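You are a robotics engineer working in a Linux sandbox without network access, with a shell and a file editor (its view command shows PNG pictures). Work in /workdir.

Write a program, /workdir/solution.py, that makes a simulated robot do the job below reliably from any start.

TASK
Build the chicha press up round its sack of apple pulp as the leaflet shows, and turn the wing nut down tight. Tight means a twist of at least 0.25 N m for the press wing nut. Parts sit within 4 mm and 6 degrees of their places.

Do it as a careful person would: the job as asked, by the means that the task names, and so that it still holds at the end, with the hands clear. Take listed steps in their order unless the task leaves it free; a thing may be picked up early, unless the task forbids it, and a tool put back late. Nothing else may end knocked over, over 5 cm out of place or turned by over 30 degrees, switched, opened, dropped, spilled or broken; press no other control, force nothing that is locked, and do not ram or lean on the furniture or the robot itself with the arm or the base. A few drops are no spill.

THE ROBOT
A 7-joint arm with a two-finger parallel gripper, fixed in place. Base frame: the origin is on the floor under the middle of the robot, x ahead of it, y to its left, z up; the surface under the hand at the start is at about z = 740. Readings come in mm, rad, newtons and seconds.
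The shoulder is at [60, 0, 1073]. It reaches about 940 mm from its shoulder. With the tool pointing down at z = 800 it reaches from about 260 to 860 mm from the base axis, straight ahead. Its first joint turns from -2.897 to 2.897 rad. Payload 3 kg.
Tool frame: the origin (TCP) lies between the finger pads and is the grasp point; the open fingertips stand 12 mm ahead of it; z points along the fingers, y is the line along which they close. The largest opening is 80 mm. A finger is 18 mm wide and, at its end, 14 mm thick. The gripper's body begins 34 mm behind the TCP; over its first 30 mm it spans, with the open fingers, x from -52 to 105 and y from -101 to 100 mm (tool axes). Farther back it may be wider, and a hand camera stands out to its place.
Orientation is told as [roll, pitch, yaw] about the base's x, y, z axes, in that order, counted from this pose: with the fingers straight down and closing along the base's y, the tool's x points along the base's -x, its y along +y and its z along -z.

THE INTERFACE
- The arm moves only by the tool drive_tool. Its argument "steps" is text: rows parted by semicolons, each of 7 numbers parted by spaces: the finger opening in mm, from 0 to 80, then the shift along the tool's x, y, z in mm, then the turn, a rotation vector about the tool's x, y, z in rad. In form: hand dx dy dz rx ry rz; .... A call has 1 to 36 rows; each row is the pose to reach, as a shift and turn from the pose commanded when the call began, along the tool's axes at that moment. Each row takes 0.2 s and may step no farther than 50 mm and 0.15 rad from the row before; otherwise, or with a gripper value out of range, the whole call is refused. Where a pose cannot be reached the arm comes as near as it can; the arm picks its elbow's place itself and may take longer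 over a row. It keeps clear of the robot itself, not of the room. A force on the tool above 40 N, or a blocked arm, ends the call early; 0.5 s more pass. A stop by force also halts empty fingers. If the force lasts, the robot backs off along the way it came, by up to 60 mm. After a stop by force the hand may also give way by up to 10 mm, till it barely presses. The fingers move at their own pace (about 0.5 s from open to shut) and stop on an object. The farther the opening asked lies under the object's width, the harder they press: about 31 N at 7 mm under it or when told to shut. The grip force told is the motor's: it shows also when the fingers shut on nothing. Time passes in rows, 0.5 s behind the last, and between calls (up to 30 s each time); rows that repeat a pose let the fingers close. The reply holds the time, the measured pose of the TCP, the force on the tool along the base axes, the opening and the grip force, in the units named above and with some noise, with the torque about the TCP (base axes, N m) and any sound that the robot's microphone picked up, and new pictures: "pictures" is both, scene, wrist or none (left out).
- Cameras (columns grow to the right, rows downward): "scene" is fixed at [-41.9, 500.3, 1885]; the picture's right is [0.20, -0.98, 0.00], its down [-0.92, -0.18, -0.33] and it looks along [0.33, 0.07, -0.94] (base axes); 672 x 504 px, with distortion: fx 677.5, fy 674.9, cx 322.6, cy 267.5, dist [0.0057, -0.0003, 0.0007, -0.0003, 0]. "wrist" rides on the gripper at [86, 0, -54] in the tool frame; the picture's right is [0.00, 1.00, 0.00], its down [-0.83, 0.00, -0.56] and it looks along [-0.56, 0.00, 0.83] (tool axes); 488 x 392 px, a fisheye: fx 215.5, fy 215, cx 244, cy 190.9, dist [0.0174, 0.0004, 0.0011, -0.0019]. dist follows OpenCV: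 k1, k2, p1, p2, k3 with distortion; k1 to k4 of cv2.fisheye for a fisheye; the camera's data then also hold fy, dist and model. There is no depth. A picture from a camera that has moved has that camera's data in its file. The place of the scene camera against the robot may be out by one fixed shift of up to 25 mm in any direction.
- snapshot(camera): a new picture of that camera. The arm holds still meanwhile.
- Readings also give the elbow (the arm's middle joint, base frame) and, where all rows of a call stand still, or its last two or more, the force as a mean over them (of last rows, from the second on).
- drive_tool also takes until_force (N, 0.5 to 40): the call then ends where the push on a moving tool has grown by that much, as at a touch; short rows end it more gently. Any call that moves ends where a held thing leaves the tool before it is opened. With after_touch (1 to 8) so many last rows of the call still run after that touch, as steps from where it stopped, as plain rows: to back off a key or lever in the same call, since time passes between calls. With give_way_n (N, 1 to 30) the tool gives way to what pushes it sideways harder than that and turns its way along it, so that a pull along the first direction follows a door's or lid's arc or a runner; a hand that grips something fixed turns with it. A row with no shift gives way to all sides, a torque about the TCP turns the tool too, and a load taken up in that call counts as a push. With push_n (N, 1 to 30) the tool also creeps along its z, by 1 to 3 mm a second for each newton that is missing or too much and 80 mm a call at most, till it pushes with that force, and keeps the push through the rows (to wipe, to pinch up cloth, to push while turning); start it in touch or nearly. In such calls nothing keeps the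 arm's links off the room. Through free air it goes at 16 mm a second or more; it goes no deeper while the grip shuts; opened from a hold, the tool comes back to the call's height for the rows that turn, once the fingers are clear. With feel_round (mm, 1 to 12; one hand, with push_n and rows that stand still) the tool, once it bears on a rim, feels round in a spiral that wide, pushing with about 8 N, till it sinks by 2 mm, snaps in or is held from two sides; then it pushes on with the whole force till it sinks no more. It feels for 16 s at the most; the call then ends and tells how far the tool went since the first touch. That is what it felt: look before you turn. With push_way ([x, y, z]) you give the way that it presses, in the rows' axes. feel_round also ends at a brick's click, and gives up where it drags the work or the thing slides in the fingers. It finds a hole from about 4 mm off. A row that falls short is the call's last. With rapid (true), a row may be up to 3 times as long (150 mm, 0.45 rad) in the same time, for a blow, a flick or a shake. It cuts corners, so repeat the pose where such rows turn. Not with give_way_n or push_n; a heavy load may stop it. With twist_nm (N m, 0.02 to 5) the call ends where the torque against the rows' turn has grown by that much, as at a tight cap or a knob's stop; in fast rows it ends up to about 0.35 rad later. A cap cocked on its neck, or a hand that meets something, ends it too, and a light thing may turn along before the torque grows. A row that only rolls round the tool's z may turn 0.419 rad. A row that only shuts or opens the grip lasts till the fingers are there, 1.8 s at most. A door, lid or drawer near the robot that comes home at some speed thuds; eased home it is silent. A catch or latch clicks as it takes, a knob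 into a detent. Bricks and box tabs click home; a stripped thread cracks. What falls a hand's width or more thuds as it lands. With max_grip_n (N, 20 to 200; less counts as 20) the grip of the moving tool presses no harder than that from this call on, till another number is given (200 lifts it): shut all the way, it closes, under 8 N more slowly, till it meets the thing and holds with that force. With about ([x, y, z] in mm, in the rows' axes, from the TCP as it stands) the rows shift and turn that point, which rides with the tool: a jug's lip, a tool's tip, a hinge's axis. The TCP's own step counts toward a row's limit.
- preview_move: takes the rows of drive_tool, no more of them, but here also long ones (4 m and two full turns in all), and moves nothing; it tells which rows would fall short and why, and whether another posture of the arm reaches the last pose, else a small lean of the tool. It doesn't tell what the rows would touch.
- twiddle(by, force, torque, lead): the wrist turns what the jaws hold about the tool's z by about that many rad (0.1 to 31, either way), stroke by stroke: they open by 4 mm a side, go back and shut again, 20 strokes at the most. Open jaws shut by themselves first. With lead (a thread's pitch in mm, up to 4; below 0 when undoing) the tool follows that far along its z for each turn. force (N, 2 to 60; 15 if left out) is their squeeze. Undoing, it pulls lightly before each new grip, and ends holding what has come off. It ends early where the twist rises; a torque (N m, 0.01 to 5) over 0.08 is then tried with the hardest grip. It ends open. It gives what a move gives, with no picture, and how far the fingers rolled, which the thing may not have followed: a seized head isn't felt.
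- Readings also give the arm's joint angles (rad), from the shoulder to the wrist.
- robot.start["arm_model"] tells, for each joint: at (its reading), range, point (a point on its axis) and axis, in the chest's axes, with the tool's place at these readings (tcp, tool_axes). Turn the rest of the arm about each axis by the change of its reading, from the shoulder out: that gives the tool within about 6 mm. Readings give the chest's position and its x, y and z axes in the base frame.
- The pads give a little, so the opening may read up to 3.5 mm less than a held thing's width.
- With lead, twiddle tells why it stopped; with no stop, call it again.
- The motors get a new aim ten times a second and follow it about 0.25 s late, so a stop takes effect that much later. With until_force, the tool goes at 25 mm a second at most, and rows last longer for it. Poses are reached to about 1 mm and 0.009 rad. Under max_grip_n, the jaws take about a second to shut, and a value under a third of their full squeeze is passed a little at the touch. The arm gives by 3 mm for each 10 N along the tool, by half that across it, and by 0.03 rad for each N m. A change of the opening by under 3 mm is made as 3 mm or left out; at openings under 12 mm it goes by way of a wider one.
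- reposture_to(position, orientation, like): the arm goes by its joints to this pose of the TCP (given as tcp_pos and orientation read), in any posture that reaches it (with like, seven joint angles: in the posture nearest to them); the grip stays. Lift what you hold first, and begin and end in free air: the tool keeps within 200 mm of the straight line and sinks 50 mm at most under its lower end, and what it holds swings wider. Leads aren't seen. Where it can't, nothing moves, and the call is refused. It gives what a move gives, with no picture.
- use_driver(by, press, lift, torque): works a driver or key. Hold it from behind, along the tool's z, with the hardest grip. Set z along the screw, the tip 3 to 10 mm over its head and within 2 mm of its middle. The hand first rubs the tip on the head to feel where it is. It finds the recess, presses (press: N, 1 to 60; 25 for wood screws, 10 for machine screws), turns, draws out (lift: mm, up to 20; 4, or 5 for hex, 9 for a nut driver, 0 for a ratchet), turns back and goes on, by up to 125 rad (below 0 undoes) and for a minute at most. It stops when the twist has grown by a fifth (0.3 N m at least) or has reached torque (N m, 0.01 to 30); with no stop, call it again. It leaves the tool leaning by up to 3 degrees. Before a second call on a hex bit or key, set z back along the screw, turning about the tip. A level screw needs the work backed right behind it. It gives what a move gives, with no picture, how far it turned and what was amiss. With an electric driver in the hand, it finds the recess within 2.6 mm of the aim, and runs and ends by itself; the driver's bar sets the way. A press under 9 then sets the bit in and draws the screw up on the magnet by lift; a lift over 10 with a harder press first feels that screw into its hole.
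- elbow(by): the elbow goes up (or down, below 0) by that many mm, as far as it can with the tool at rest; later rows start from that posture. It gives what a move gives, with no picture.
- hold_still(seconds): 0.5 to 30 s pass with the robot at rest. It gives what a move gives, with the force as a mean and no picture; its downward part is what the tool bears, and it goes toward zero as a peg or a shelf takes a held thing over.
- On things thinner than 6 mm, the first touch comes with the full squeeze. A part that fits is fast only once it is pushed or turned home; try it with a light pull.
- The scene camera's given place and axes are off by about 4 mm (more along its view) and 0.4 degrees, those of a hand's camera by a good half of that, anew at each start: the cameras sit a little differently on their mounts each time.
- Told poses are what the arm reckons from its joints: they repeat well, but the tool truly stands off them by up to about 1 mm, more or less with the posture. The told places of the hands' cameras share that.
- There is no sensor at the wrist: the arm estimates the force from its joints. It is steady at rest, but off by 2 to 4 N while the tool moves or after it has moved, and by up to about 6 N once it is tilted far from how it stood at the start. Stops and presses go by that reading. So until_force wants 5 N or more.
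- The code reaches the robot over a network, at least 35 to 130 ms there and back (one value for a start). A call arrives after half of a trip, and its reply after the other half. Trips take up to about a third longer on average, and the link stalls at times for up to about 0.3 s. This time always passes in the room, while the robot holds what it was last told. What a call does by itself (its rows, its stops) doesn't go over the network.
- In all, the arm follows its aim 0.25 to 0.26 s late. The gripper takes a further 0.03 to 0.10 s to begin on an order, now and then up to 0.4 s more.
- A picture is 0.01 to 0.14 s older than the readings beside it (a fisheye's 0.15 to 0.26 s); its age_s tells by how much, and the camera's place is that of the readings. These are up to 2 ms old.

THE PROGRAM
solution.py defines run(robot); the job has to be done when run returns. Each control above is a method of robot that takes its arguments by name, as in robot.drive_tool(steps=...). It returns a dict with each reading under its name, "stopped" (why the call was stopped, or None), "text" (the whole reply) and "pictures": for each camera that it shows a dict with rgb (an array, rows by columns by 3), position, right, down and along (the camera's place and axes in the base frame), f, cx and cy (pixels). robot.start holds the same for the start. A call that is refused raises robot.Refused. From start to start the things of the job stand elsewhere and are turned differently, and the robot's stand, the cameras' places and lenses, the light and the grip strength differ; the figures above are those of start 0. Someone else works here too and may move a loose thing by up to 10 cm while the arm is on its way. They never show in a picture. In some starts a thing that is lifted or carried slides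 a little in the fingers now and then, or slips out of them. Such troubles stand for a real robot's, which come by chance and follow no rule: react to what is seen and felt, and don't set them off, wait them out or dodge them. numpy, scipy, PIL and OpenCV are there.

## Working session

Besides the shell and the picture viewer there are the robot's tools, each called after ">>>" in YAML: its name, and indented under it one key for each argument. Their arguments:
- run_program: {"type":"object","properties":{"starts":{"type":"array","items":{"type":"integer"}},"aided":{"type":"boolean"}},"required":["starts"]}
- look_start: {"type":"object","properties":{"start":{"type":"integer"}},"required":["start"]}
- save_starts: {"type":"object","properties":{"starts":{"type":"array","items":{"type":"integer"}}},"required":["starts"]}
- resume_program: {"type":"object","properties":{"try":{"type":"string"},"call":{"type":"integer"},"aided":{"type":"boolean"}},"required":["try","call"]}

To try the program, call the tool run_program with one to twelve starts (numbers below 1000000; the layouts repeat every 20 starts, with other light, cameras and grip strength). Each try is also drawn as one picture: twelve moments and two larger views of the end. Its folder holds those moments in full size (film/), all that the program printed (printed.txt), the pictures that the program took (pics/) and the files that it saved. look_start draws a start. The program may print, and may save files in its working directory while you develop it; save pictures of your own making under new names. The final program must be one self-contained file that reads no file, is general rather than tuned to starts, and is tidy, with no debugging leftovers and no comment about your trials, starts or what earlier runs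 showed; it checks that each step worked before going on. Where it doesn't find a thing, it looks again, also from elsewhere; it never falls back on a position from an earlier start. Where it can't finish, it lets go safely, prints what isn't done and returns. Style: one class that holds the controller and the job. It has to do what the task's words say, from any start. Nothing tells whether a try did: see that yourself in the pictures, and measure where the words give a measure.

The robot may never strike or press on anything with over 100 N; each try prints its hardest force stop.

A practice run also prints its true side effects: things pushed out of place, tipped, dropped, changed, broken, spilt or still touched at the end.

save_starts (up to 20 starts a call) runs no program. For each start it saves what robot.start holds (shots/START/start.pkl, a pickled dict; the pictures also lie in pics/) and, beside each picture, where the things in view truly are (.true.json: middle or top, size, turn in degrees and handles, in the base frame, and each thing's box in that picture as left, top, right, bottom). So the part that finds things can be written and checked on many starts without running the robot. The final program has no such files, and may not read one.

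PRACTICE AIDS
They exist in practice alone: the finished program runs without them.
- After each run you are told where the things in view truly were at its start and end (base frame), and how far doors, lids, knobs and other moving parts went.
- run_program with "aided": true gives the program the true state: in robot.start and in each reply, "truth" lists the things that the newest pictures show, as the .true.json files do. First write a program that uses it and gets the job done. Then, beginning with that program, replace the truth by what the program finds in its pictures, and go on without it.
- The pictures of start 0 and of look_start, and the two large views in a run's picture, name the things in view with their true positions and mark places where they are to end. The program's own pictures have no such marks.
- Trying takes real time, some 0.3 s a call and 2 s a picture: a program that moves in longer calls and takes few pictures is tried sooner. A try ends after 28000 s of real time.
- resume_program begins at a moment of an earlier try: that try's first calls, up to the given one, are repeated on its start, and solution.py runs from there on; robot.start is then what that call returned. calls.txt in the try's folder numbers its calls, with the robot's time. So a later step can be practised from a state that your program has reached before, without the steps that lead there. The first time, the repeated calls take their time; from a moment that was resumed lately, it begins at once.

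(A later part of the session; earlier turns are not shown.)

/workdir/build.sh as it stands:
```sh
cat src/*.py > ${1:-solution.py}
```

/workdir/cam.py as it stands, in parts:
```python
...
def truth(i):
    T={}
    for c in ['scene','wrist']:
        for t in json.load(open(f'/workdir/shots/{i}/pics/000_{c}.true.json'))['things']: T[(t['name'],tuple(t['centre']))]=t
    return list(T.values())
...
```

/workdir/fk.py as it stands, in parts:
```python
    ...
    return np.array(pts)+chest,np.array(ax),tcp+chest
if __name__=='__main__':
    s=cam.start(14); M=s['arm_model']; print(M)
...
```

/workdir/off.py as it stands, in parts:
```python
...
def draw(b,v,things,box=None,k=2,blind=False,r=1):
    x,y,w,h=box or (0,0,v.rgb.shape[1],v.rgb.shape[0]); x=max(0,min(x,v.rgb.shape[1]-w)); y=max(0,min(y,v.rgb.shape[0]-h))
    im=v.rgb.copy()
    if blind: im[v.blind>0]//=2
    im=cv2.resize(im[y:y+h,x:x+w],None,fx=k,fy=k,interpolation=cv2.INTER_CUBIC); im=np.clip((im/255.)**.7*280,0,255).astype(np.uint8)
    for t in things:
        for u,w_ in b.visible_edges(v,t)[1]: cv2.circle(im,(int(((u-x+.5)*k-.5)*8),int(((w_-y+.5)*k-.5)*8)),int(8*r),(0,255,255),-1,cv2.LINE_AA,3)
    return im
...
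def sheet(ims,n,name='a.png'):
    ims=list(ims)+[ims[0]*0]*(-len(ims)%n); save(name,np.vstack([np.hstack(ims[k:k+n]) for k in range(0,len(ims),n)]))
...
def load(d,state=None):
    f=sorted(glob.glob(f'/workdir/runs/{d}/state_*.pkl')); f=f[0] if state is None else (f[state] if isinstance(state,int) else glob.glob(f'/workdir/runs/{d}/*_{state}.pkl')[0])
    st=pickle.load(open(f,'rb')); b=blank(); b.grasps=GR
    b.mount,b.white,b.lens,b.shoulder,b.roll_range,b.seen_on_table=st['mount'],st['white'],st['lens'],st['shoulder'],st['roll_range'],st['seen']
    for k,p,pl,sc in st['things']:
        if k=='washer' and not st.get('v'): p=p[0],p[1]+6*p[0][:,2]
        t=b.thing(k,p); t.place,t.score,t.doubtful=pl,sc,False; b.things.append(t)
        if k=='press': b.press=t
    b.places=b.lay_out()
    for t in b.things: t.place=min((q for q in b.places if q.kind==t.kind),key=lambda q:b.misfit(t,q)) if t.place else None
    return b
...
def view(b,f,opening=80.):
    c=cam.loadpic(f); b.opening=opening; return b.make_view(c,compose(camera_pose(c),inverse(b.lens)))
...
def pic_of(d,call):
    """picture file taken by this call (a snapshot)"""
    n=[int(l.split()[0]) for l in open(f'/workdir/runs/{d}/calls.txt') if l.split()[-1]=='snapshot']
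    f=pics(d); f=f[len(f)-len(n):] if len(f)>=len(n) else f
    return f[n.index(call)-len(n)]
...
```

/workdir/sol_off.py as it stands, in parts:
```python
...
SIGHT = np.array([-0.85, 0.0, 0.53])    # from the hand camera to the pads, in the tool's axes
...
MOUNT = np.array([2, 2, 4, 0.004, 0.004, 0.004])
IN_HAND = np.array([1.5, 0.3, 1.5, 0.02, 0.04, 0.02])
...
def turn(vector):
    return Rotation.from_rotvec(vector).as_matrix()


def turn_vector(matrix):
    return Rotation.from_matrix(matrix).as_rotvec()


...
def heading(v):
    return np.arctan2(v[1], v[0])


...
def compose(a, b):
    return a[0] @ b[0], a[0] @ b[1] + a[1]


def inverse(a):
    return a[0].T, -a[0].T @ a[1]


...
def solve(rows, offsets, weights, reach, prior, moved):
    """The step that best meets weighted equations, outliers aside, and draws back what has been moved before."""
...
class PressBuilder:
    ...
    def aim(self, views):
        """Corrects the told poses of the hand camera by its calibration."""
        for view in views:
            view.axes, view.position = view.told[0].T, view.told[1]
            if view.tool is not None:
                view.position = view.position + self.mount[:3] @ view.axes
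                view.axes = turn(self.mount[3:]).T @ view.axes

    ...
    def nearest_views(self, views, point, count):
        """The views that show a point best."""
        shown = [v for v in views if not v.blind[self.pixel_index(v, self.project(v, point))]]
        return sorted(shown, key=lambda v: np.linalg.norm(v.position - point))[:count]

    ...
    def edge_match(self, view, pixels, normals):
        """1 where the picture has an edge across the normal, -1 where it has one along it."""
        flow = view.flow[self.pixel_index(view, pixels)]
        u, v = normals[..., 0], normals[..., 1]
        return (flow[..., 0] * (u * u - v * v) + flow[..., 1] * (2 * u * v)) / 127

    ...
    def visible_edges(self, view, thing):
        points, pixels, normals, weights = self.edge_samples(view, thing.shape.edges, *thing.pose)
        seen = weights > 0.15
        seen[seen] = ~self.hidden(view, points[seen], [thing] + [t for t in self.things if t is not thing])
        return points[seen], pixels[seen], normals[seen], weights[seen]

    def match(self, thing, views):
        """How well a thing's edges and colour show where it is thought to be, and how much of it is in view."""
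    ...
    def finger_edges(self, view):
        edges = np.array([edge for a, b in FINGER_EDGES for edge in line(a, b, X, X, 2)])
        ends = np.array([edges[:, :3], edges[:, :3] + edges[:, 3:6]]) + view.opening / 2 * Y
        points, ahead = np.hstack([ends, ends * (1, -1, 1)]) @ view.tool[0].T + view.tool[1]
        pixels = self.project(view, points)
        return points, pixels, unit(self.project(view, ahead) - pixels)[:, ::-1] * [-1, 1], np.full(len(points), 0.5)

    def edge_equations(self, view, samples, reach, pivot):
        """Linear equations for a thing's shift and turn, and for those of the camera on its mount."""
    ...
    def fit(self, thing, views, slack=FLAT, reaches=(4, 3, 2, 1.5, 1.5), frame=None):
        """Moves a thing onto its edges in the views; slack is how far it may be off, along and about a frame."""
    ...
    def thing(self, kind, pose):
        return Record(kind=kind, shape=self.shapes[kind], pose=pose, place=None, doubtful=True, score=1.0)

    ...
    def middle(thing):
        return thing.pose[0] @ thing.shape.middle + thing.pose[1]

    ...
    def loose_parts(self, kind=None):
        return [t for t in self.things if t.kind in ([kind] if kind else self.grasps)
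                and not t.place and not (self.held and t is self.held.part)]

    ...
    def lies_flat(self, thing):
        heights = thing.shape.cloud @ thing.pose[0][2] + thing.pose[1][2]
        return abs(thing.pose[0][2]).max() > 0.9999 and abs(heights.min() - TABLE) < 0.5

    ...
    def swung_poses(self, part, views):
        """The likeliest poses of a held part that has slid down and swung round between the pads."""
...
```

View /workdir/v/a.png

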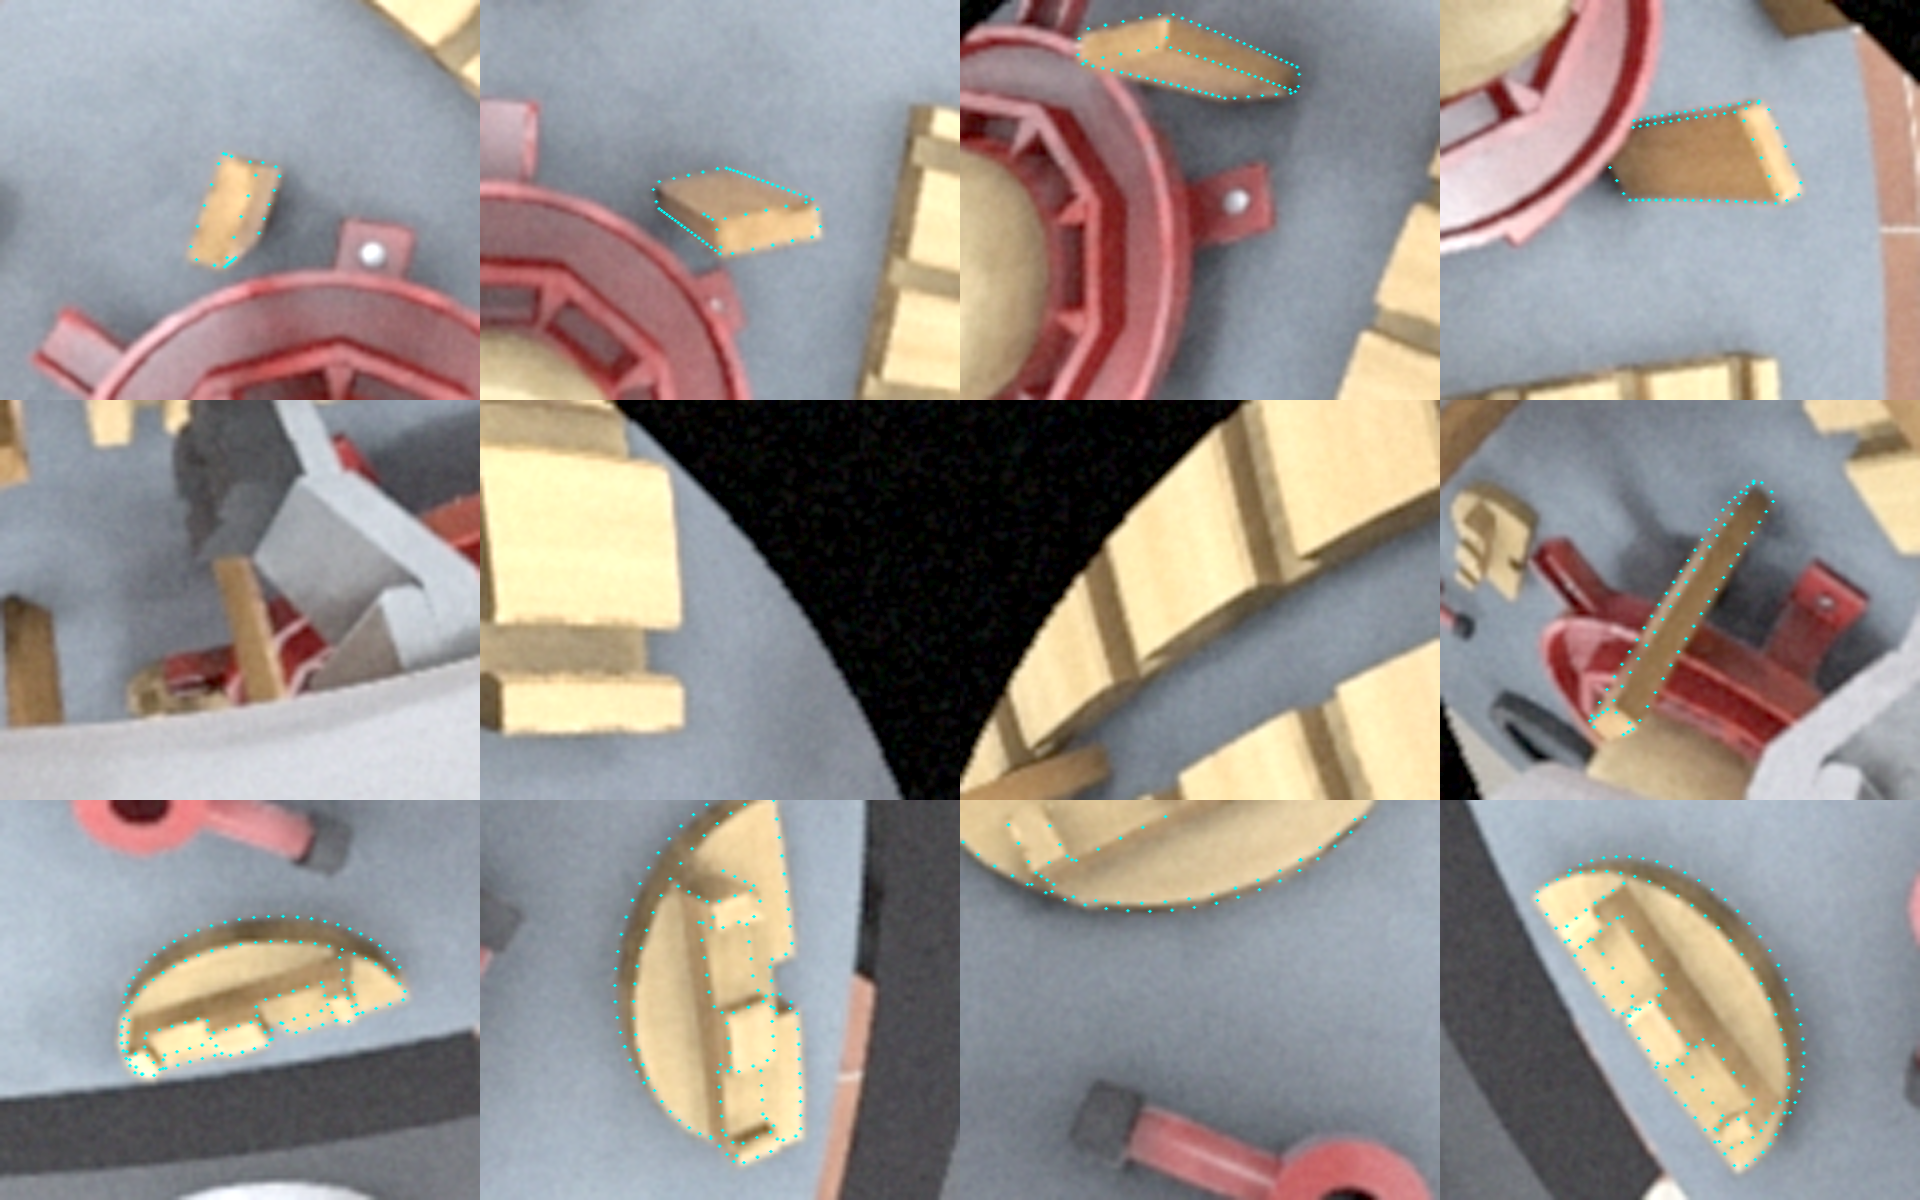

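```bash
cd /workdir && export OMP_NUM_THREADS=1 OPENBLAS_NUM_THREADS=1; grep -h "^press \[" runs/031_*/log.txt runs/028_*/log.txt | cut -c1-80; cat > t57.py <<'EOF'
from off import *
def joint(b,views,things,fingers=1.0,reaches=(4,3,2,2,1.5,1.5),prior=(0.5/MOUNT)**2):
    n=len(things)
    for reach in reaches:
        b.aim(views); R=[];O=[];W=[]
        for v in views:
            if fingers:
                r,o,w=b.edge_equations(v,b.finger_edges(v),reach,0*X); R.append(np.hstack([np.zeros((len(r),3*n)),r[:,6:]]));O.append(o);W.append(w*fingers)
            for k,t in enumerate(things):
                if np.linalg.norm(v.position-b.middle(t))>450: continue
                r,o,w=b.edge_equations(v,b.visible_edges(v,t),reach,t.pose[1]); z=np.zeros((len(r),3*n)); z[:,3*k:3*k+3]=r[:,[0,1,5]]
                R.append(np.hstack([z,r[:,6:]]));O.append(o);W.append(w)
        step=solve(np.vstack(R),np.concatenate(O),np.concatenate(W),reach,np.r_[np.tile([.01,.01,10],n),prior],np.r_[np.zeros(3*n),b.mount])
        for t,s in zip(things,step[:-6].reshape(-1,3)): t.pose=turn(s[2]*Z)@t.pose[0],t.pose[1]+(*s[:2],0)
        b.mount=b.mount+step[-6:]
    b.aim(views)
def show(b,views,things,tag):
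    sc=[b.match(t,b.nearest_views(views,b.middle(t),6)).edges for t in things]
    f=np.mean([b.edge_match(v,*b.finger_edges(v)[1:3]) for v in views])
    print('  %-10s'%tag,b.mount[:3].round(1),(b.mount[3:]*1000).round(1),'parts %.3f press %.3f fingers %.3f'%(np.mean(sc[1:]),sc[0],f),flush=True)
if __name__=='__main__':
  for d in sys.argv[1:]:
    b=load(d,0); print(d)
    snaps=[int(l.split()[0]) for l in open(f'runs/{d}/calls.txt') if l.split()[-1]=='snapshot']
    views=[view(b,pic_of(d,c),79.9) for c in snaps[:16]]
    things=[b.press]+[t for t in b.loose_parts() if b.lies_flat(t)]
    show(b,views,things,'run'); m=b.mount.copy(); P=[t.pose for t in things]
    for tag,f,T in (('joint',1,things),('nofingers',0,things),('parts',0,things[1:])):
        b.mount=m.copy()
        for t,p in zip(things,P): t.pose=p
        joint(b,views,T,f); show(b,views,things,tag)
EOF
python t57.py 031_start135 031_start120 031_start125 031_start114
```

```text
press [536.7 353.9 740. ] -135.0 mount [ 0.9 -0.9 -5.6] call 33
press [325.2 495.1 740. ] -134.8 mount [-1.7  3.2 -4.1] call 33
press [580.5 219.4 740. ] -179.9 mount [ 1.7  0.7 -0.3] call 33
press [629.2 220.2 740. ] -179.9 mount [-0.1  2.8  1.3] call 33
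press [529.7 319.8 740. ] 179.9 mount [ 0.5  3.6 -0.7] call 33
press [395.2 424.5 740. ] -135.0 mount [ 0.1  3.2 -1.3] call 33
press [580.  270.2 740. ] -179.9 mount [2.8 1.  2.3] call 33
press [ 320.1 -530.   740. ] 90.0 mount [ 2.4  0.6 -0.7] call 33
press [479.8 270.7 740. ] -179.9 mount [ 1.5  2.2 -4.1] call 33
press [529.7 -30.1 740. ] 180.0 mount [0.3 1.5 0.2] call 33
press [480.4 320.1 740. ] 180.0 mount [ 0.6  3.3 -6.6] call 33
press [ 494.8 -254.7  740. ] 135.0 mount [-2.2  1.2 -1.9] call 33
press [480.  219.9 740. ] 180.0 mount [-1.1  3.5 -1.7] call 34
press [480.3 270.2 740. ] -180.0 mount [-0.1  2.  -3.4] call 33
press [ 319.6 -529.8  740. ] 90.1 mount [-0.3  2.4 -1.2] call 33
press [ 565.8 -253.   740. ] 135.1 mount [-0.3  1.1 -1.7] call 33
press [395.1 424.8 740. ] -134.8 mount [-2.3  0.7 -1.6] call 33
press [529.7 -29.5 740. ] -179.9 mount [-0.5  2.8 -0.5] call 33
press [536.7 353.8 740. ] -135.0 mount [ 1.  -0.9 -5.6] call 33
press [430.3 269.4 740. ] -180.0 mount [-0.8  2.9 -2.1] call 34
press [580.2 220.1 740. ] -179.8 mount [-4.   0.9 -1.1] call 33
press [529.6 320.3 740. ] -180.0 mount [ 1.6  2.7 -2.9] call 33
press [324.9 494.9 740. ] -134.9 mount [-0.9 -0.4  2.4] call 33
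press [396.4 495.1 740. ] -134.9 mount [-2.5  0.8 -2. ] call 33
031_start135
  run        [ 0.6  3.3 -6.6] [ 1.   5.6 -3.2] parts 0.712 press 0.802 fingers 0.828
  joint      [ 0.8  3.4 -6.4] [ 1.7  4.2 -2.3] parts 0.713 press 0.801 fingers 0.826
  nofingers  [ 1.4  3.3 -6.4] [ 1.5  2.7 -2.9] parts 0.712 press 0.800 fingers 0.803
  parts      [ 1.3  2.9 -6.3] [ 0.7  3.2 -2.9] parts 0.712 press 0.800 fingers 0.803
031_start120
  run        [-1.7  3.2 -4.1] [-0.4  3.2  0.9] parts 0.720 press 0.796 fingers 0.836
  joint      [-1.6  3.4 -3.7] [0.6 2.2 3.5] parts 0.721 press 0.796 fingers 0.835
  nofingers  [-1.4  2.9 -3.8] [-0.8  1.6  3.2] parts 0.721 press 0.795 fingers 0.830
  parts      [-1.4  2.3 -3.7] [-2.3  1.7  3.1] parts 0.721 press 0.795 fingers 0.789
031_start125
  run        [ 0.1  3.2 -1.3] [-2.7  0.2 -0.4] parts 0.754 press 0.786 fingers 0.839
  joint      [ 0.2  3.3 -1.2] [-2.3 -0.5 -0.7] parts 0.755 press 0.786 fingers 0.839
  nofingers  [ 1.3  2.8 -1.6] [-3.9 -3.1 -2. ] parts 0.759 press 0.785 fingers 0.764
  parts      [ 1.3  2.4 -1.6] [-4.5 -3.2 -2. ] parts 0.758 press 0.784 fingers 0.732
031_start114
  run        [ 0.9 -0.9 -5.6] [ 5.6 -0.5  0.1] parts 0.702 press 0.792 fingers 0.810
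  joint      [ 0.9 -1.  -5.6] [ 5.5 -0.6  0.2] parts 0.702 press 0.791 fingers 0.810
  nofingers  [ 1.3 -1.3 -5.2] [ 4.9 -1.4 -0.1] parts 0.704 press 0.793 fingers 0.800
  parts      [ 1.3 -1.5 -5.1] [ 4.8 -1.6 -0.1] parts 0.703 press 0.793 fingers 0.794
```

```bash
cd /workdir && export OMP_NUM_THREADS=1 OPENBLAS_NUM_THREADS=1; cat > t58.py <<'EOF'
from off import *
import json
d=sys.argv[1]
b=load(d,0)
if d=='031_start135':
    b.things=[t for t in b.things if not (t.kind=='stave' and t.pose[1][1]<0)]
    b.things+=[b.thing('stave',(turn(np.radians(110)*Z),np.array([375.6,401.2,797.5]))),b.thing('plate',(turn(np.radians(-79)*Z),np.array([292.,-32,740])-turn(np.radians(-79)*Z)@Y*28))]
snaps=[int(l.split()[0]) for l in open(f'runs/{d}/calls.txt') if l.split()[-1]=='snapshot']
last=int(sorted(glob.glob(f'runs/{d}/state_*.pkl'))[0][-8:-4])
m0=b.mount.copy(); A=[]
for c in [c for c in snaps if c<=last][:36]:
    b.mount=m0.copy(); v=view(b,pic_of(d,c),79.9); T=[t for t in b.things if t.kind!='leaflet' and np.linalg.norm(v.position-b.middle(t))<480]
    sc=lambda: np.average([b.match(t,[v]).edges for t in T],weights=[b.match(t,[v]).amount+1e-6 for t in T])
    s0=sc()
    for reach in (5,4,3,2,1.5):
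        b.aim([v]); E=[b.edge_equations(v,b.visible_edges(v,t),reach,0*X) for t in T]; r,o,w=map(np.concatenate,zip(*E))
        b.mount=b.mount+solve(r[:,6:],o,w,reach,(0.5/MOUNT)**2,b.mount-m0)
    b.aim([v]); j=json.load(open(pic_of(d,c)[:-3]+'json'))
    dm=b.mount-m0
    print(c,v.tool[1].round(),'yaw %4.0f'%np.degrees(heading(-v.tool[0][:,0])),'dm',dm[:3].round(1),(dm[3:]*1000).round(1),'%.2f -> %.2f'%(s0,sc()),j.get('age_s'))
print({k:j[k] for k in j if k not in('position','right','down','along')})
EOF
python t58.py 031_start135
```

```text
2 [ 420.  258. 1050.] yaw   36 dm [-0.2  0.4 -0.1] [1.7 0.7 1.6] 0.74 -> 0.74 0.251
4 [ 448.  360. 1050.] yaw  -50 dm [1.6 0.1 0.5] [ 0.9 -3.9 -1.8] 0.72 -> 0.73 0.253
6 [ 433.  324. 1050.] yaw    4 dm [1.6 0.2 0.5] [ 1.4 -3.9 -3.6] 0.71 -> 0.71 0.231
8 [ 453.  292. 1050.] yaw   57 dm [0.3 1.1 0.5] [ 4.6 -1.4 -1.6] 0.74 -> 0.75 0.232
10 [ 490.  288. 1050.] yaw  111 dm [-0.1 -0.2 -0.3] [-1.1 -0.  -0.3] 0.71 -> 0.71 0.242
12 [ 516.  317. 1050.] yaw  165 dm [0.  0.7 0.1] [ 1.9  0.2 -1. ] 0.70 -> 0.70 0.243
14 [ 508.  354. 1050.] yaw -141 dm [ 0.6 -0.3  0.2] [-0.9 -1.7 -1.4] 0.75 -> 0.75 0.231
17 [ 552.   51. 1050.] yaw   38 dm [-0.4  0.4  0.6] [1.8 0.1 0.2] 0.71 -> 0.71 0.25
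19 [ 554.  -67. 1050.] yaw  -40 dm [2.8 0.4 1.3] [ 2.1 -5.2 -3.7] 0.68 -> 0.68 0.235
21 [ 347. -149. 1050.] yaw    8 dm [ 0.1  0.6 -0.8] [ 1.8 -1.5 -2.1] 0.63 -> 0.64 0.235
23 [ 352.  141. 1051.] yaw  -11 dm [0.5 0.1 0.5] [ 1.7 -2.8  0.8] 0.71 -> 0.72 0.246
25 [ 283.  254. 1050.] yaw   83 dm [-0.5  1.  -1. ] [1.9 2.7 2.5] 0.73 -> 0.74 0.239
27 [ 276.  511. 1050.] yaw   35 dm [-0.5  1.9 -0.7] [5.7 0.3 1.3] 0.70 -> 0.70 0.233
29 [ 350.  672. 1050.] yaw   98 dm [-0.2 -1.4 -1.4] [-6.7 -0.   2.1] 0.74 -> 0.73 0.237
31 [ 465.  611. 1051.] yaw   26 dm [-0.2 -0.1 -0.8] [-0.6  0.3  1.7] 0.75 -> 0.74 0.246
33 [ 580.  489. 1049.] yaw   74 dm [ 1.6 -1.  -0.1] [-2.5 -3.6 -1.7] 0.72 -> 0.73 0.256
36 [564. 566. 889.] yaw  -34 dm [ 1.1  0.9 -1. ] [-1.  -1.4  0.9] 0.69 -> 0.71 0.255
38 [550. 578. 890.] yaw   56 dm [ 0.9 -0.9  0.4] [-3.3 -5.2 -3.6] 0.72 -> 0.73 0.23
40 [537. 589. 890.] yaw  146 dm [1.  0.4 0. ] [ 5.3 -4.7 -2.7] 0.71 -> 0.73 0.259
42 [552. 575. 890.] yaw -125 dm [0.6 1.3 0.2] [11.9 -4.1 -3.7] 0.68 -> 0.71 0.245
44 [282. 657. 890.] yaw -103 dm [ 1.4 -0.   0.3] [ 7.3 -6.6 -2.5] 0.64 -> 0.70 0.256
46 [267. 682. 890.] yaw  167 dm [ 1.  -0.6 -0.5] [ -2.3  -7.4 -12.8] 0.73 -> 0.77 0.248
48 [291. 696. 890.] yaw   78 dm [-0.1 -1.2 -0.5] [-6.3  2.3  6.2] 0.72 -> 0.73 0.257
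50 [305. 672. 891.] yaw  -12 dm [ 0.3  1.  -0.3] [9.2 0.3 0.3] 0.65 -> 0.68 0.25
52 [523. 549. 890.] yaw  -29 dm [ 0.7 -0.   0.3] [ 0.3 -3.3  0.3] 0.72 -> 0.72 0.247
54 [516. 576. 890.] yaw   60 dm [ 0.3 -0.8  0.8] [-2.6 -2.7 -2.6] 0.74 -> 0.75 0.243
56 [490. 569. 890.] yaw  150 dm [0.9 0.1 0.1] [ 4.2 -3.5 -1.7] 0.72 -> 0.73 0.252
58 [496. 542. 890.] yaw -120 dm [ 1.1 -1.6  1.6] [ 1.7 -3.  -1.6] 0.69 -> 0.70 0.227
60 [443. -52. 890.] yaw  166 dm [ 0.8 -2.5  0.1] [-5.8 -1.6 -2.3] 0.66 -> 0.67 0.238
62 [444. -51. 890.] yaw   76 dm [-0.3 -0.1  0.7] [ 4.5 -0.1 -0.1] 0.70 -> 0.71 0.257
64 [443. -52. 890.] yaw  -13 dm [ 0.3 -1.3  1.1] [-2.3 -2.  -0.3] 0.74 -> 0.75 0.229
66 [443. -53. 890.] yaw -103 dm [ 2.1 -1.5  0.7] [-3.  -5.6 -1.8] 0.74 -> 0.75 0.258
75 [490. 516. 890.] yaw  -35 dm [0.7 0.5 0.1] [ 2.6 -2.2 -0.3] 0.70 -> 0.70 0.237
77 [487. 529. 890.] yaw   55 dm [ 1.  -0.5  0.1] [-0.1 -5.4 -3.4] 0.73 -> 0.74 0.256
79 [473. 527. 890.] yaw  144 dm [ 0.6 -0.1  0.1] [ 4.  -2.3 -1.5] 0.73 -> 0.74 0.239
84 [475. 514. 889.] yaw -126 dm [ 1.2 -0.3  0.2] [ 3.8 -3.2 -0.7] 0.69 -> 0.72 0.229
{'f': 215.5, 'cx': 244.0, 'cy': 190.9, 'fy': 215.0, 'dist': [0.0174, 0.0004, 0.0011, -0.0019], 'model': 'fisheye', 'age_s': 0.229}
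```

```bash
cd /workdir && export OMP_NUM_THREADS=1 OPENBLAS_NUM_THREADS=1; cat > t59.py <<'EOF'
from off import *
d='031_start135'
b=load(d,'0273'); TR=pickle.load(open(f'runs/{d}/truth.pkl','rb'))
part=min(b.loose_parts('stave'),key=lambda t:np.linalg.norm(t.pose[1]-(611,679,797)))
v0=view(b,pic_of(d,283),10.2)
part.pose=turn(np.radians(96)*Z),np.array([612.,680,797.5+50]); 
T=TR[283][0]; T=T.get('things',[]) if isinstance(T,dict) else T
c=min((np.array(t['centre'],float) for t in T),key=lambda c:np.linalg.norm(c-part.pose[1])); part.pose=part.pose[0],c
hp=compose(inverse(v0.tool),part.pose); print(hp, hp[0][:,2]@SIGHT)
ims=[]
for c in (283,287,289,293):
    v=view(b,pic_of(d,c),10.2); part.pose=compose(v.tool,hp); b.tool=v.tool
    print(c,b.match(part,[v])); ims.append(draw(b,v,[part],(164,130,160,200),3))
    p=part.pose; b.fit(part,[v],IN_HAND,(4,3,2,1.5),v.tool); print('   fit',b.match(part,[v]),compose(compose(inverse(v.tool),part.pose),inverse(hp))[1]); part.pose=p
    if c==289:
        for q in b.swung_poses(part,[v]):
            part.pose=q; b.fit(part,[v],IN_HAND,(4,3,2,1.5),v.tool); print('   swung',b.match(part,[v]),np.degrees(turn_vector(compose(inverse(v.tool),part.pose)[0]@hp[0].T)))
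sheet(ims,4)
EOF
python t59.py
```

```text
(array([[ 0.7 ,  0.01,  0.71],
       [ 0.  , -1.  ,  0.01],
       [ 0.71, -0.  , -0.7 ]]), array([-35.29,   0.82,  52.77])) -0.9767915519258593
283 namespace(edges=np.float64(0.19061659317191476), colour=np.float64(0.99999974955368), amount=np.float64(9.0))
   fit namespace(edges=np.float64(0.6925118272621005), colour=np.float64(0.9999997495372509), amount=np.float64(8.0)) [-1.81 -0.31 -0.68]
287 namespace(edges=np.float64(0.4332074772161014), colour=np.float64(0.9999997495536801), amount=np.float64(9.0))
   fit namespace(edges=np.float64(0.3435915089747915), colour=np.float64(0.9999997495939639), amount=np.float64(9.0)) [-1.21  0.22  0.16]
289 namespace(edges=np.float64(0.18737012299767422), colour=np.float64(0.9999997495536801), amount=np.float64(9.0))
   fit namespace(edges=np.float64(0.1573550160529261), colour=np.float64(0.9999997495504014), amount=np.float64(8.0)) [ 0.44 -0.14  0.25]
   swung namespace(edges=np.float64(0.4972935943658054), colour=np.float64(0.9999997491528924), amount=np.float64(11.0)) [-0.81 -5.3  -0.29]
   swung namespace(edges=np.float64(0.49793054212609955), colour=np.float64(0.9999997496290828), amount=np.float64(11.0)) [-0.8  -2.83 -0.33]
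   swung namespace(edges=np.float64(0.5282702878991109), colour=np.float64(0.999999747904319), amount=np.float64(11.0)) [-0.81 -8.96 -0.39]
   swung namespace(edges=np.float64(0.3681279908376367), colour=np.float64(0.9999997480729295), amount=np.float64(8.0)) [ 1.29 -8.25 -0.37]
293 namespace(edges=np.float64(0.4274939451552376), colour=np.float64(0.9999997495536802), amount=np.float64(9.0))
   fit namespace(edges=np.float64(0.39999073493424253), colour=np.float64(0.9999997495661858), amount=np.float64(8.0)) [-1.14 -0.29 -0.1 ]
```

View /workdir/v/a.png

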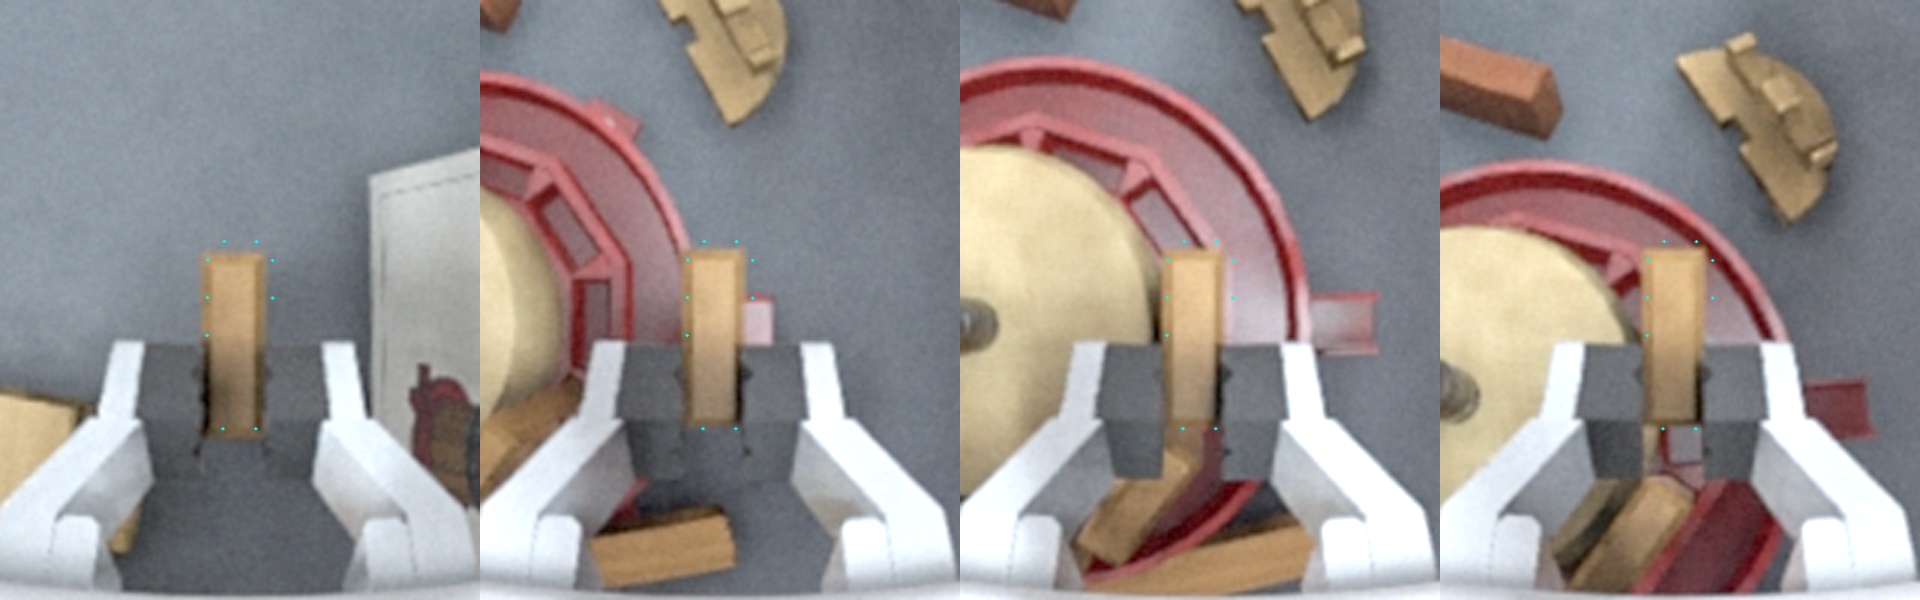

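```bash
cd /workdir && f() { sed 's/array//g; s/  */ /g; s/the force on the tool changed by as much as was ask/TOUCH/' | cut -c1-190; }; echo 126; grep -n -B7 -A22 "plate did not get" runs/031_start126/log.txt | grep -v "seat fit\|examine" | f | head -50; echo 121; grep -n -B5 -A3 "passed its limit" runs/031_start121/log.txt | f; echo 114; grep -n -B5 -A10 "did not close" runs/031_start114/log.txt | f;  echo 133; grep -n -B5 -A10 "did not close" runs/031_start133/log.txt | f
```

```text
126
170- seated, calls 11 true [('plate', ([-0. , -0.1, -1.5]), 90.0, 0)]
171-PICK plate [ 403.5 -115.4 755.5] cost 4.4 w18 open 31 tilt 4/4 drop 0 call 312 t 588.2 cpu 101
172- (posture) [ 0.8 -0. -0.9 -0. -0.3 0. 0.2] 315
173- track [-0.5 0.2 0. ] [ 0. 0. -0.1] rate 0.72 true [('plate', ([ 0. , 0.1, -0.5]), 79.0, 0)]
174- track [-0.4 0.1 0. ] [-0. -0. 0.] rate 0.75 true [('plate', ([ 0.5, 0.1, -0.5]), 79.0, 0)]
175- call 320 drive_tool stopped in row 1: the force on the tool passed its limit at 40 N (the [] F [0.4, 0.5, 2.8]
176- call 321 drive_tool stopped in row 1: the force on the tool passed its limit at 40 N (the [] F [0.4, 0.8, 4.0]
177: !! pick the plate did not get through (stopped in row 1: the force on the tool passed its limit at 40 N (the readings are from after the stop); the commanded pose is now the measured on
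178-RECOVER held True 17.2 at [ 400.8 -115. 776.5] call 321
179- set aside call 322
180- (posture) [ 0.8 0.1 -0.7 -0.1 0.8 0.1 -0.5] 325
181- hold [-1.4 -0. 0.5] [ 0.2 0.2 -0. ] rate 0.81 call 326 true [('plate', ([-1. , 0.7, -0.8]), -133.0, 0)]
182- call 328 drive_tool stopped in row 7: TOUCHe [] F [-0.7, -0.3, 2.4]
183- open 23 at [ 519.7 -130.2 777.5] F [-0.7, -0.3, 2.4] call 328
184- put True call 330 true [('plate', ([-1. , 0.8, -0.5]), -133.0, 0)]
185- (posture) [ 0.9 -0.2 -0.9 -0. -0.4 0.1 0.3] 331
186- straight [ 0.9 -0.2 -0.9 -0. -0.4 0.1 0.3] -> [ 0. 0. -0. -0. -0. 0. 0.] calls 3 secs 3.8 
187- rested [-0.2 -0.3 -0. 2.4 -0. 1. 0.5] 4
188- inspect [ 400.8 -115. 770. ] before: missing | low []
189- -> missing | low [] call 342
190-PICK plate [ 520. -129.8 755.5] cost 4.4 w18 open 31 tilt 4/4 drop 0 call 342 t 648.9 cpu 105
191- track [-1.3 -0. 0. ] [0. 0. 0.1] rate 0.75 true [('plate', ([ 0.2, 0.8, -0.5]), -133.0, 0)]
192- track [ 0.7 -0.4 0. ] [0. 0. 0.4] rate 0.72 true [('plate', ([-0.7, 1. , -0.5]), -133.0, 0)]
193- hold [ 0.3 -0. -0.2] [-0.2 0.7 0.2] rate 0.77 call 352 true [('plate', ([-1.4, 0. , -0.5]), -133.0, 0)]
194- held at 17.2 joints [ 0. 0.3 -0.3 2.4 0.2 0.5 0.3]
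195- hold [-0.1 -0.1 0.1] [-0.1 0.3 -0.1] rate 0.76 call 355 true [('plate', ([-1. , -0.6, -0.7]), -90.0, 1)]
196- hold [ 0. -0. -0.1] [-0.1 0.2 -0.1] rate 0.78 call 357 true [('plate', ([-0.9, 0. , -0.5]), -90.0, 1)]
197- call 358 drive_tool stopped in row 24: TOUCH [] F [0.0, 0.1, 3.3]
198- open 23 at [612. 270.6 901.7] F [0.0, 0.1, 3.3] call 358
199- put True call 360 true [('plate', ([ 1. , -0.4, -1.5]), -90.0, 0)]
121
175-PICK plate [ 434.7 -151.9 755.5] cost 4.4 w18 open 31 tilt 4/4 drop 0 call 347 t 675.5 cpu 102
176- (posture) [ 1.2 0.1 -1.2 -0. 0.2 0. -0.1] 348
177- track [1.3 0.6 0. ] [-0. 0. 0.] rate 0.75 true [('plate', ([-1. , -0.7, -0.5]), -82.0, 0)]
178- track [ 0. -0.1 0. ] [ 0. -0. -0.] rate 0.72 true [('plate', ([-1. , -0.6, -0.5]), -82.0, 0)]
179- call 352 drive_tool stopped in row 7: TOUCHe [] F [-1.8, -3.4, 2.6]
180: call 353 drive_tool stopped in row 1: the force on the tool passed its limit at 40 N (the [] F [-2.6, 0.2, 5.5]
181- hold [ 1.2 -0.1 -0.2] [-0.2 0.7 0.4] rate 0.76 call 355 true [('plate', ([-0.5, -0.1, -1.6]), -83.0, 1)]
182- held at 17.4 joints [ 0.6 0.3 -0.9 2.6 0.4 0.4 -0.8]
183- straight [ 0.8 0.1 -0.9 -0. 0.3 0. -0.2] -> [ 0. -0. -0. 0. 0. 0. -0.] calls 2 secs 3.1 held
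114
118- seated, calls 1 true [('stave', ([ 0.5, -0.3, -0.5]), -153.0, 0)]
119-PICK stave [346.4 424.7 776.1] cost 7.3 w32 open 45 tilt 32/30 drop 11 call 229 t 457.0 cpu 110
120- track [-1.2 -1.3 5.2] [-4.7 -5.5 -0.2] rate 0.65 true [('stave', ([ -1.2, 2.6, -10.4]), 48.0, 90)]
121- track [-0.9 0.6 -0.7] [-2.6 -3.1 -0.2] rate 0.67 true [('stave', ([-0.3, 2. , -9.6]), 48.0, 90)]
122- open 45 at [301.6 460.8 802.6] F [0.9, 1.6, 0.1] call 236
123: !! pick the fingers did not close on the stave | call 237
124-RECOVER held False 44.9 at [301.6 460.8 802.6] call 237
125- inspect [301.6 460.8 770. ] before: missing | low [('stave', 0.61, ([344., 424., 781.]))]
126- (posture) [ 0.7 0.1 -0.6 -0. 0.3 0. -0.2] 240
127- -> missing | low [('stave', 0.79, ([343., 426., 774.]))] call 247
128-PICK stave [343.3 426. 773.6] cost 11.3 w32 open 45 tilt 30/60 drop 13 call 247 t 498.0 cpu 119
129- track [-0.9 0.5 -2.3] [0.7 0.8 0.3] rate 0.79 true [('stave', ([ 1.6, -0.5, -0.3]), 48.0, 90)]
130- track [ 0.2 -0. 0.5] [-0.2 -0.6 -0.2] rate 0.84 true [('stave', ([ 1.4, -0.5, -0.8]), 48.0, 90)]
131- hold [-0. 0. 0.3] [ 0.2 0.4 -0.4] rate 0.74 call 256 true [('stave', ([ 2.3, -0.4, 0.3]), 48.0, 90)]
132- held at 31.0 joints [ 1.5 0.5 -0.3 2.2 -0.5 0.8 -0.8]
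133- hold [ 0. -0.1 -0.1] [-0.1 -0. 0.1] rate 0.76 call 258 true [('stave', ([ 0.7, -0.2, -1.8]), 63.0, 0)]
133
130- put True call 250 true [('stave', ([-1.7, 0.1, -0.5]), 53.0, 90)]
131-PICK stave [381.4 102.1 749.7] park cost 12.3 w32 open 45 tilt 31/60 drop 0 call 250 t 496.6 cpu 116
132- track [-0.2 0.9 5.1] [ 0.6 -0.4 0. ] rate 0.70 true [('stave', ([ 1.8, -1. , -1.9]), 69.0, 90)]
133- track [-0.2 0.4 1.2] [ 0.7 -0.5 0. ] rate 0.73 true [('stave', ([ 2. , -1.5, -3. ]), 69.0, 90)]
134- open 45 at [340.5 121.1 766.6] F [2.4, -0.2, 0.5] call 259
135: !! pick the fingers did not close on the stave | call 260
136-RECOVER held False 44.4 at [340.5 121.2 766.6] call 260
137- inspect [340.5 121.2 770. ] before: missing | low [('stave', 0.65, ([381., 103., 756.])), ('washer', 0.59, ([ 369., -129., 746.]))]
138- (posture) [ 0.8 -0. -0.8 -0. -0.3 0. 0.2] 262
139- -> missing | low [('washer', 0.59, ([ 369., -129., 746.]))] call 269
140-PICK stave [385. 99.3 756. ] park cost 2.0 w11 open 24 tilt 0/0 drop 0 call 269 t 542.5 cpu 124
141- straight [ 0.5 -0. -0.5 -0. -0.2 0. 0.1] -> [ 0. 0. -0. -0. -0. -0. 0.] calls 2 secs 2.4 
142- track [0.7 0. 0. ] [0. 0. 0.2] rate 0.91 true [('stave', ([-0.8, 0.7, 0. ]), -111.0, 90)]
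143- track [ 0.1 -0. 0. ] [0. 0. 0.1] rate 0.91 true [('stave', ([-0.9, 0.7, 0. ]), -111.0, 90)]
144- hold [-0.3 -0. -1.1] [0. 1. 0.2] rate 0.82 call 280 true [('stave', ([-0.9, 0.3, -2. ]), -83.0, 90)]
145- held at 10.3 joints [ 0.3 0.1 -0. 2.8 0. 0.2 0.6]
```

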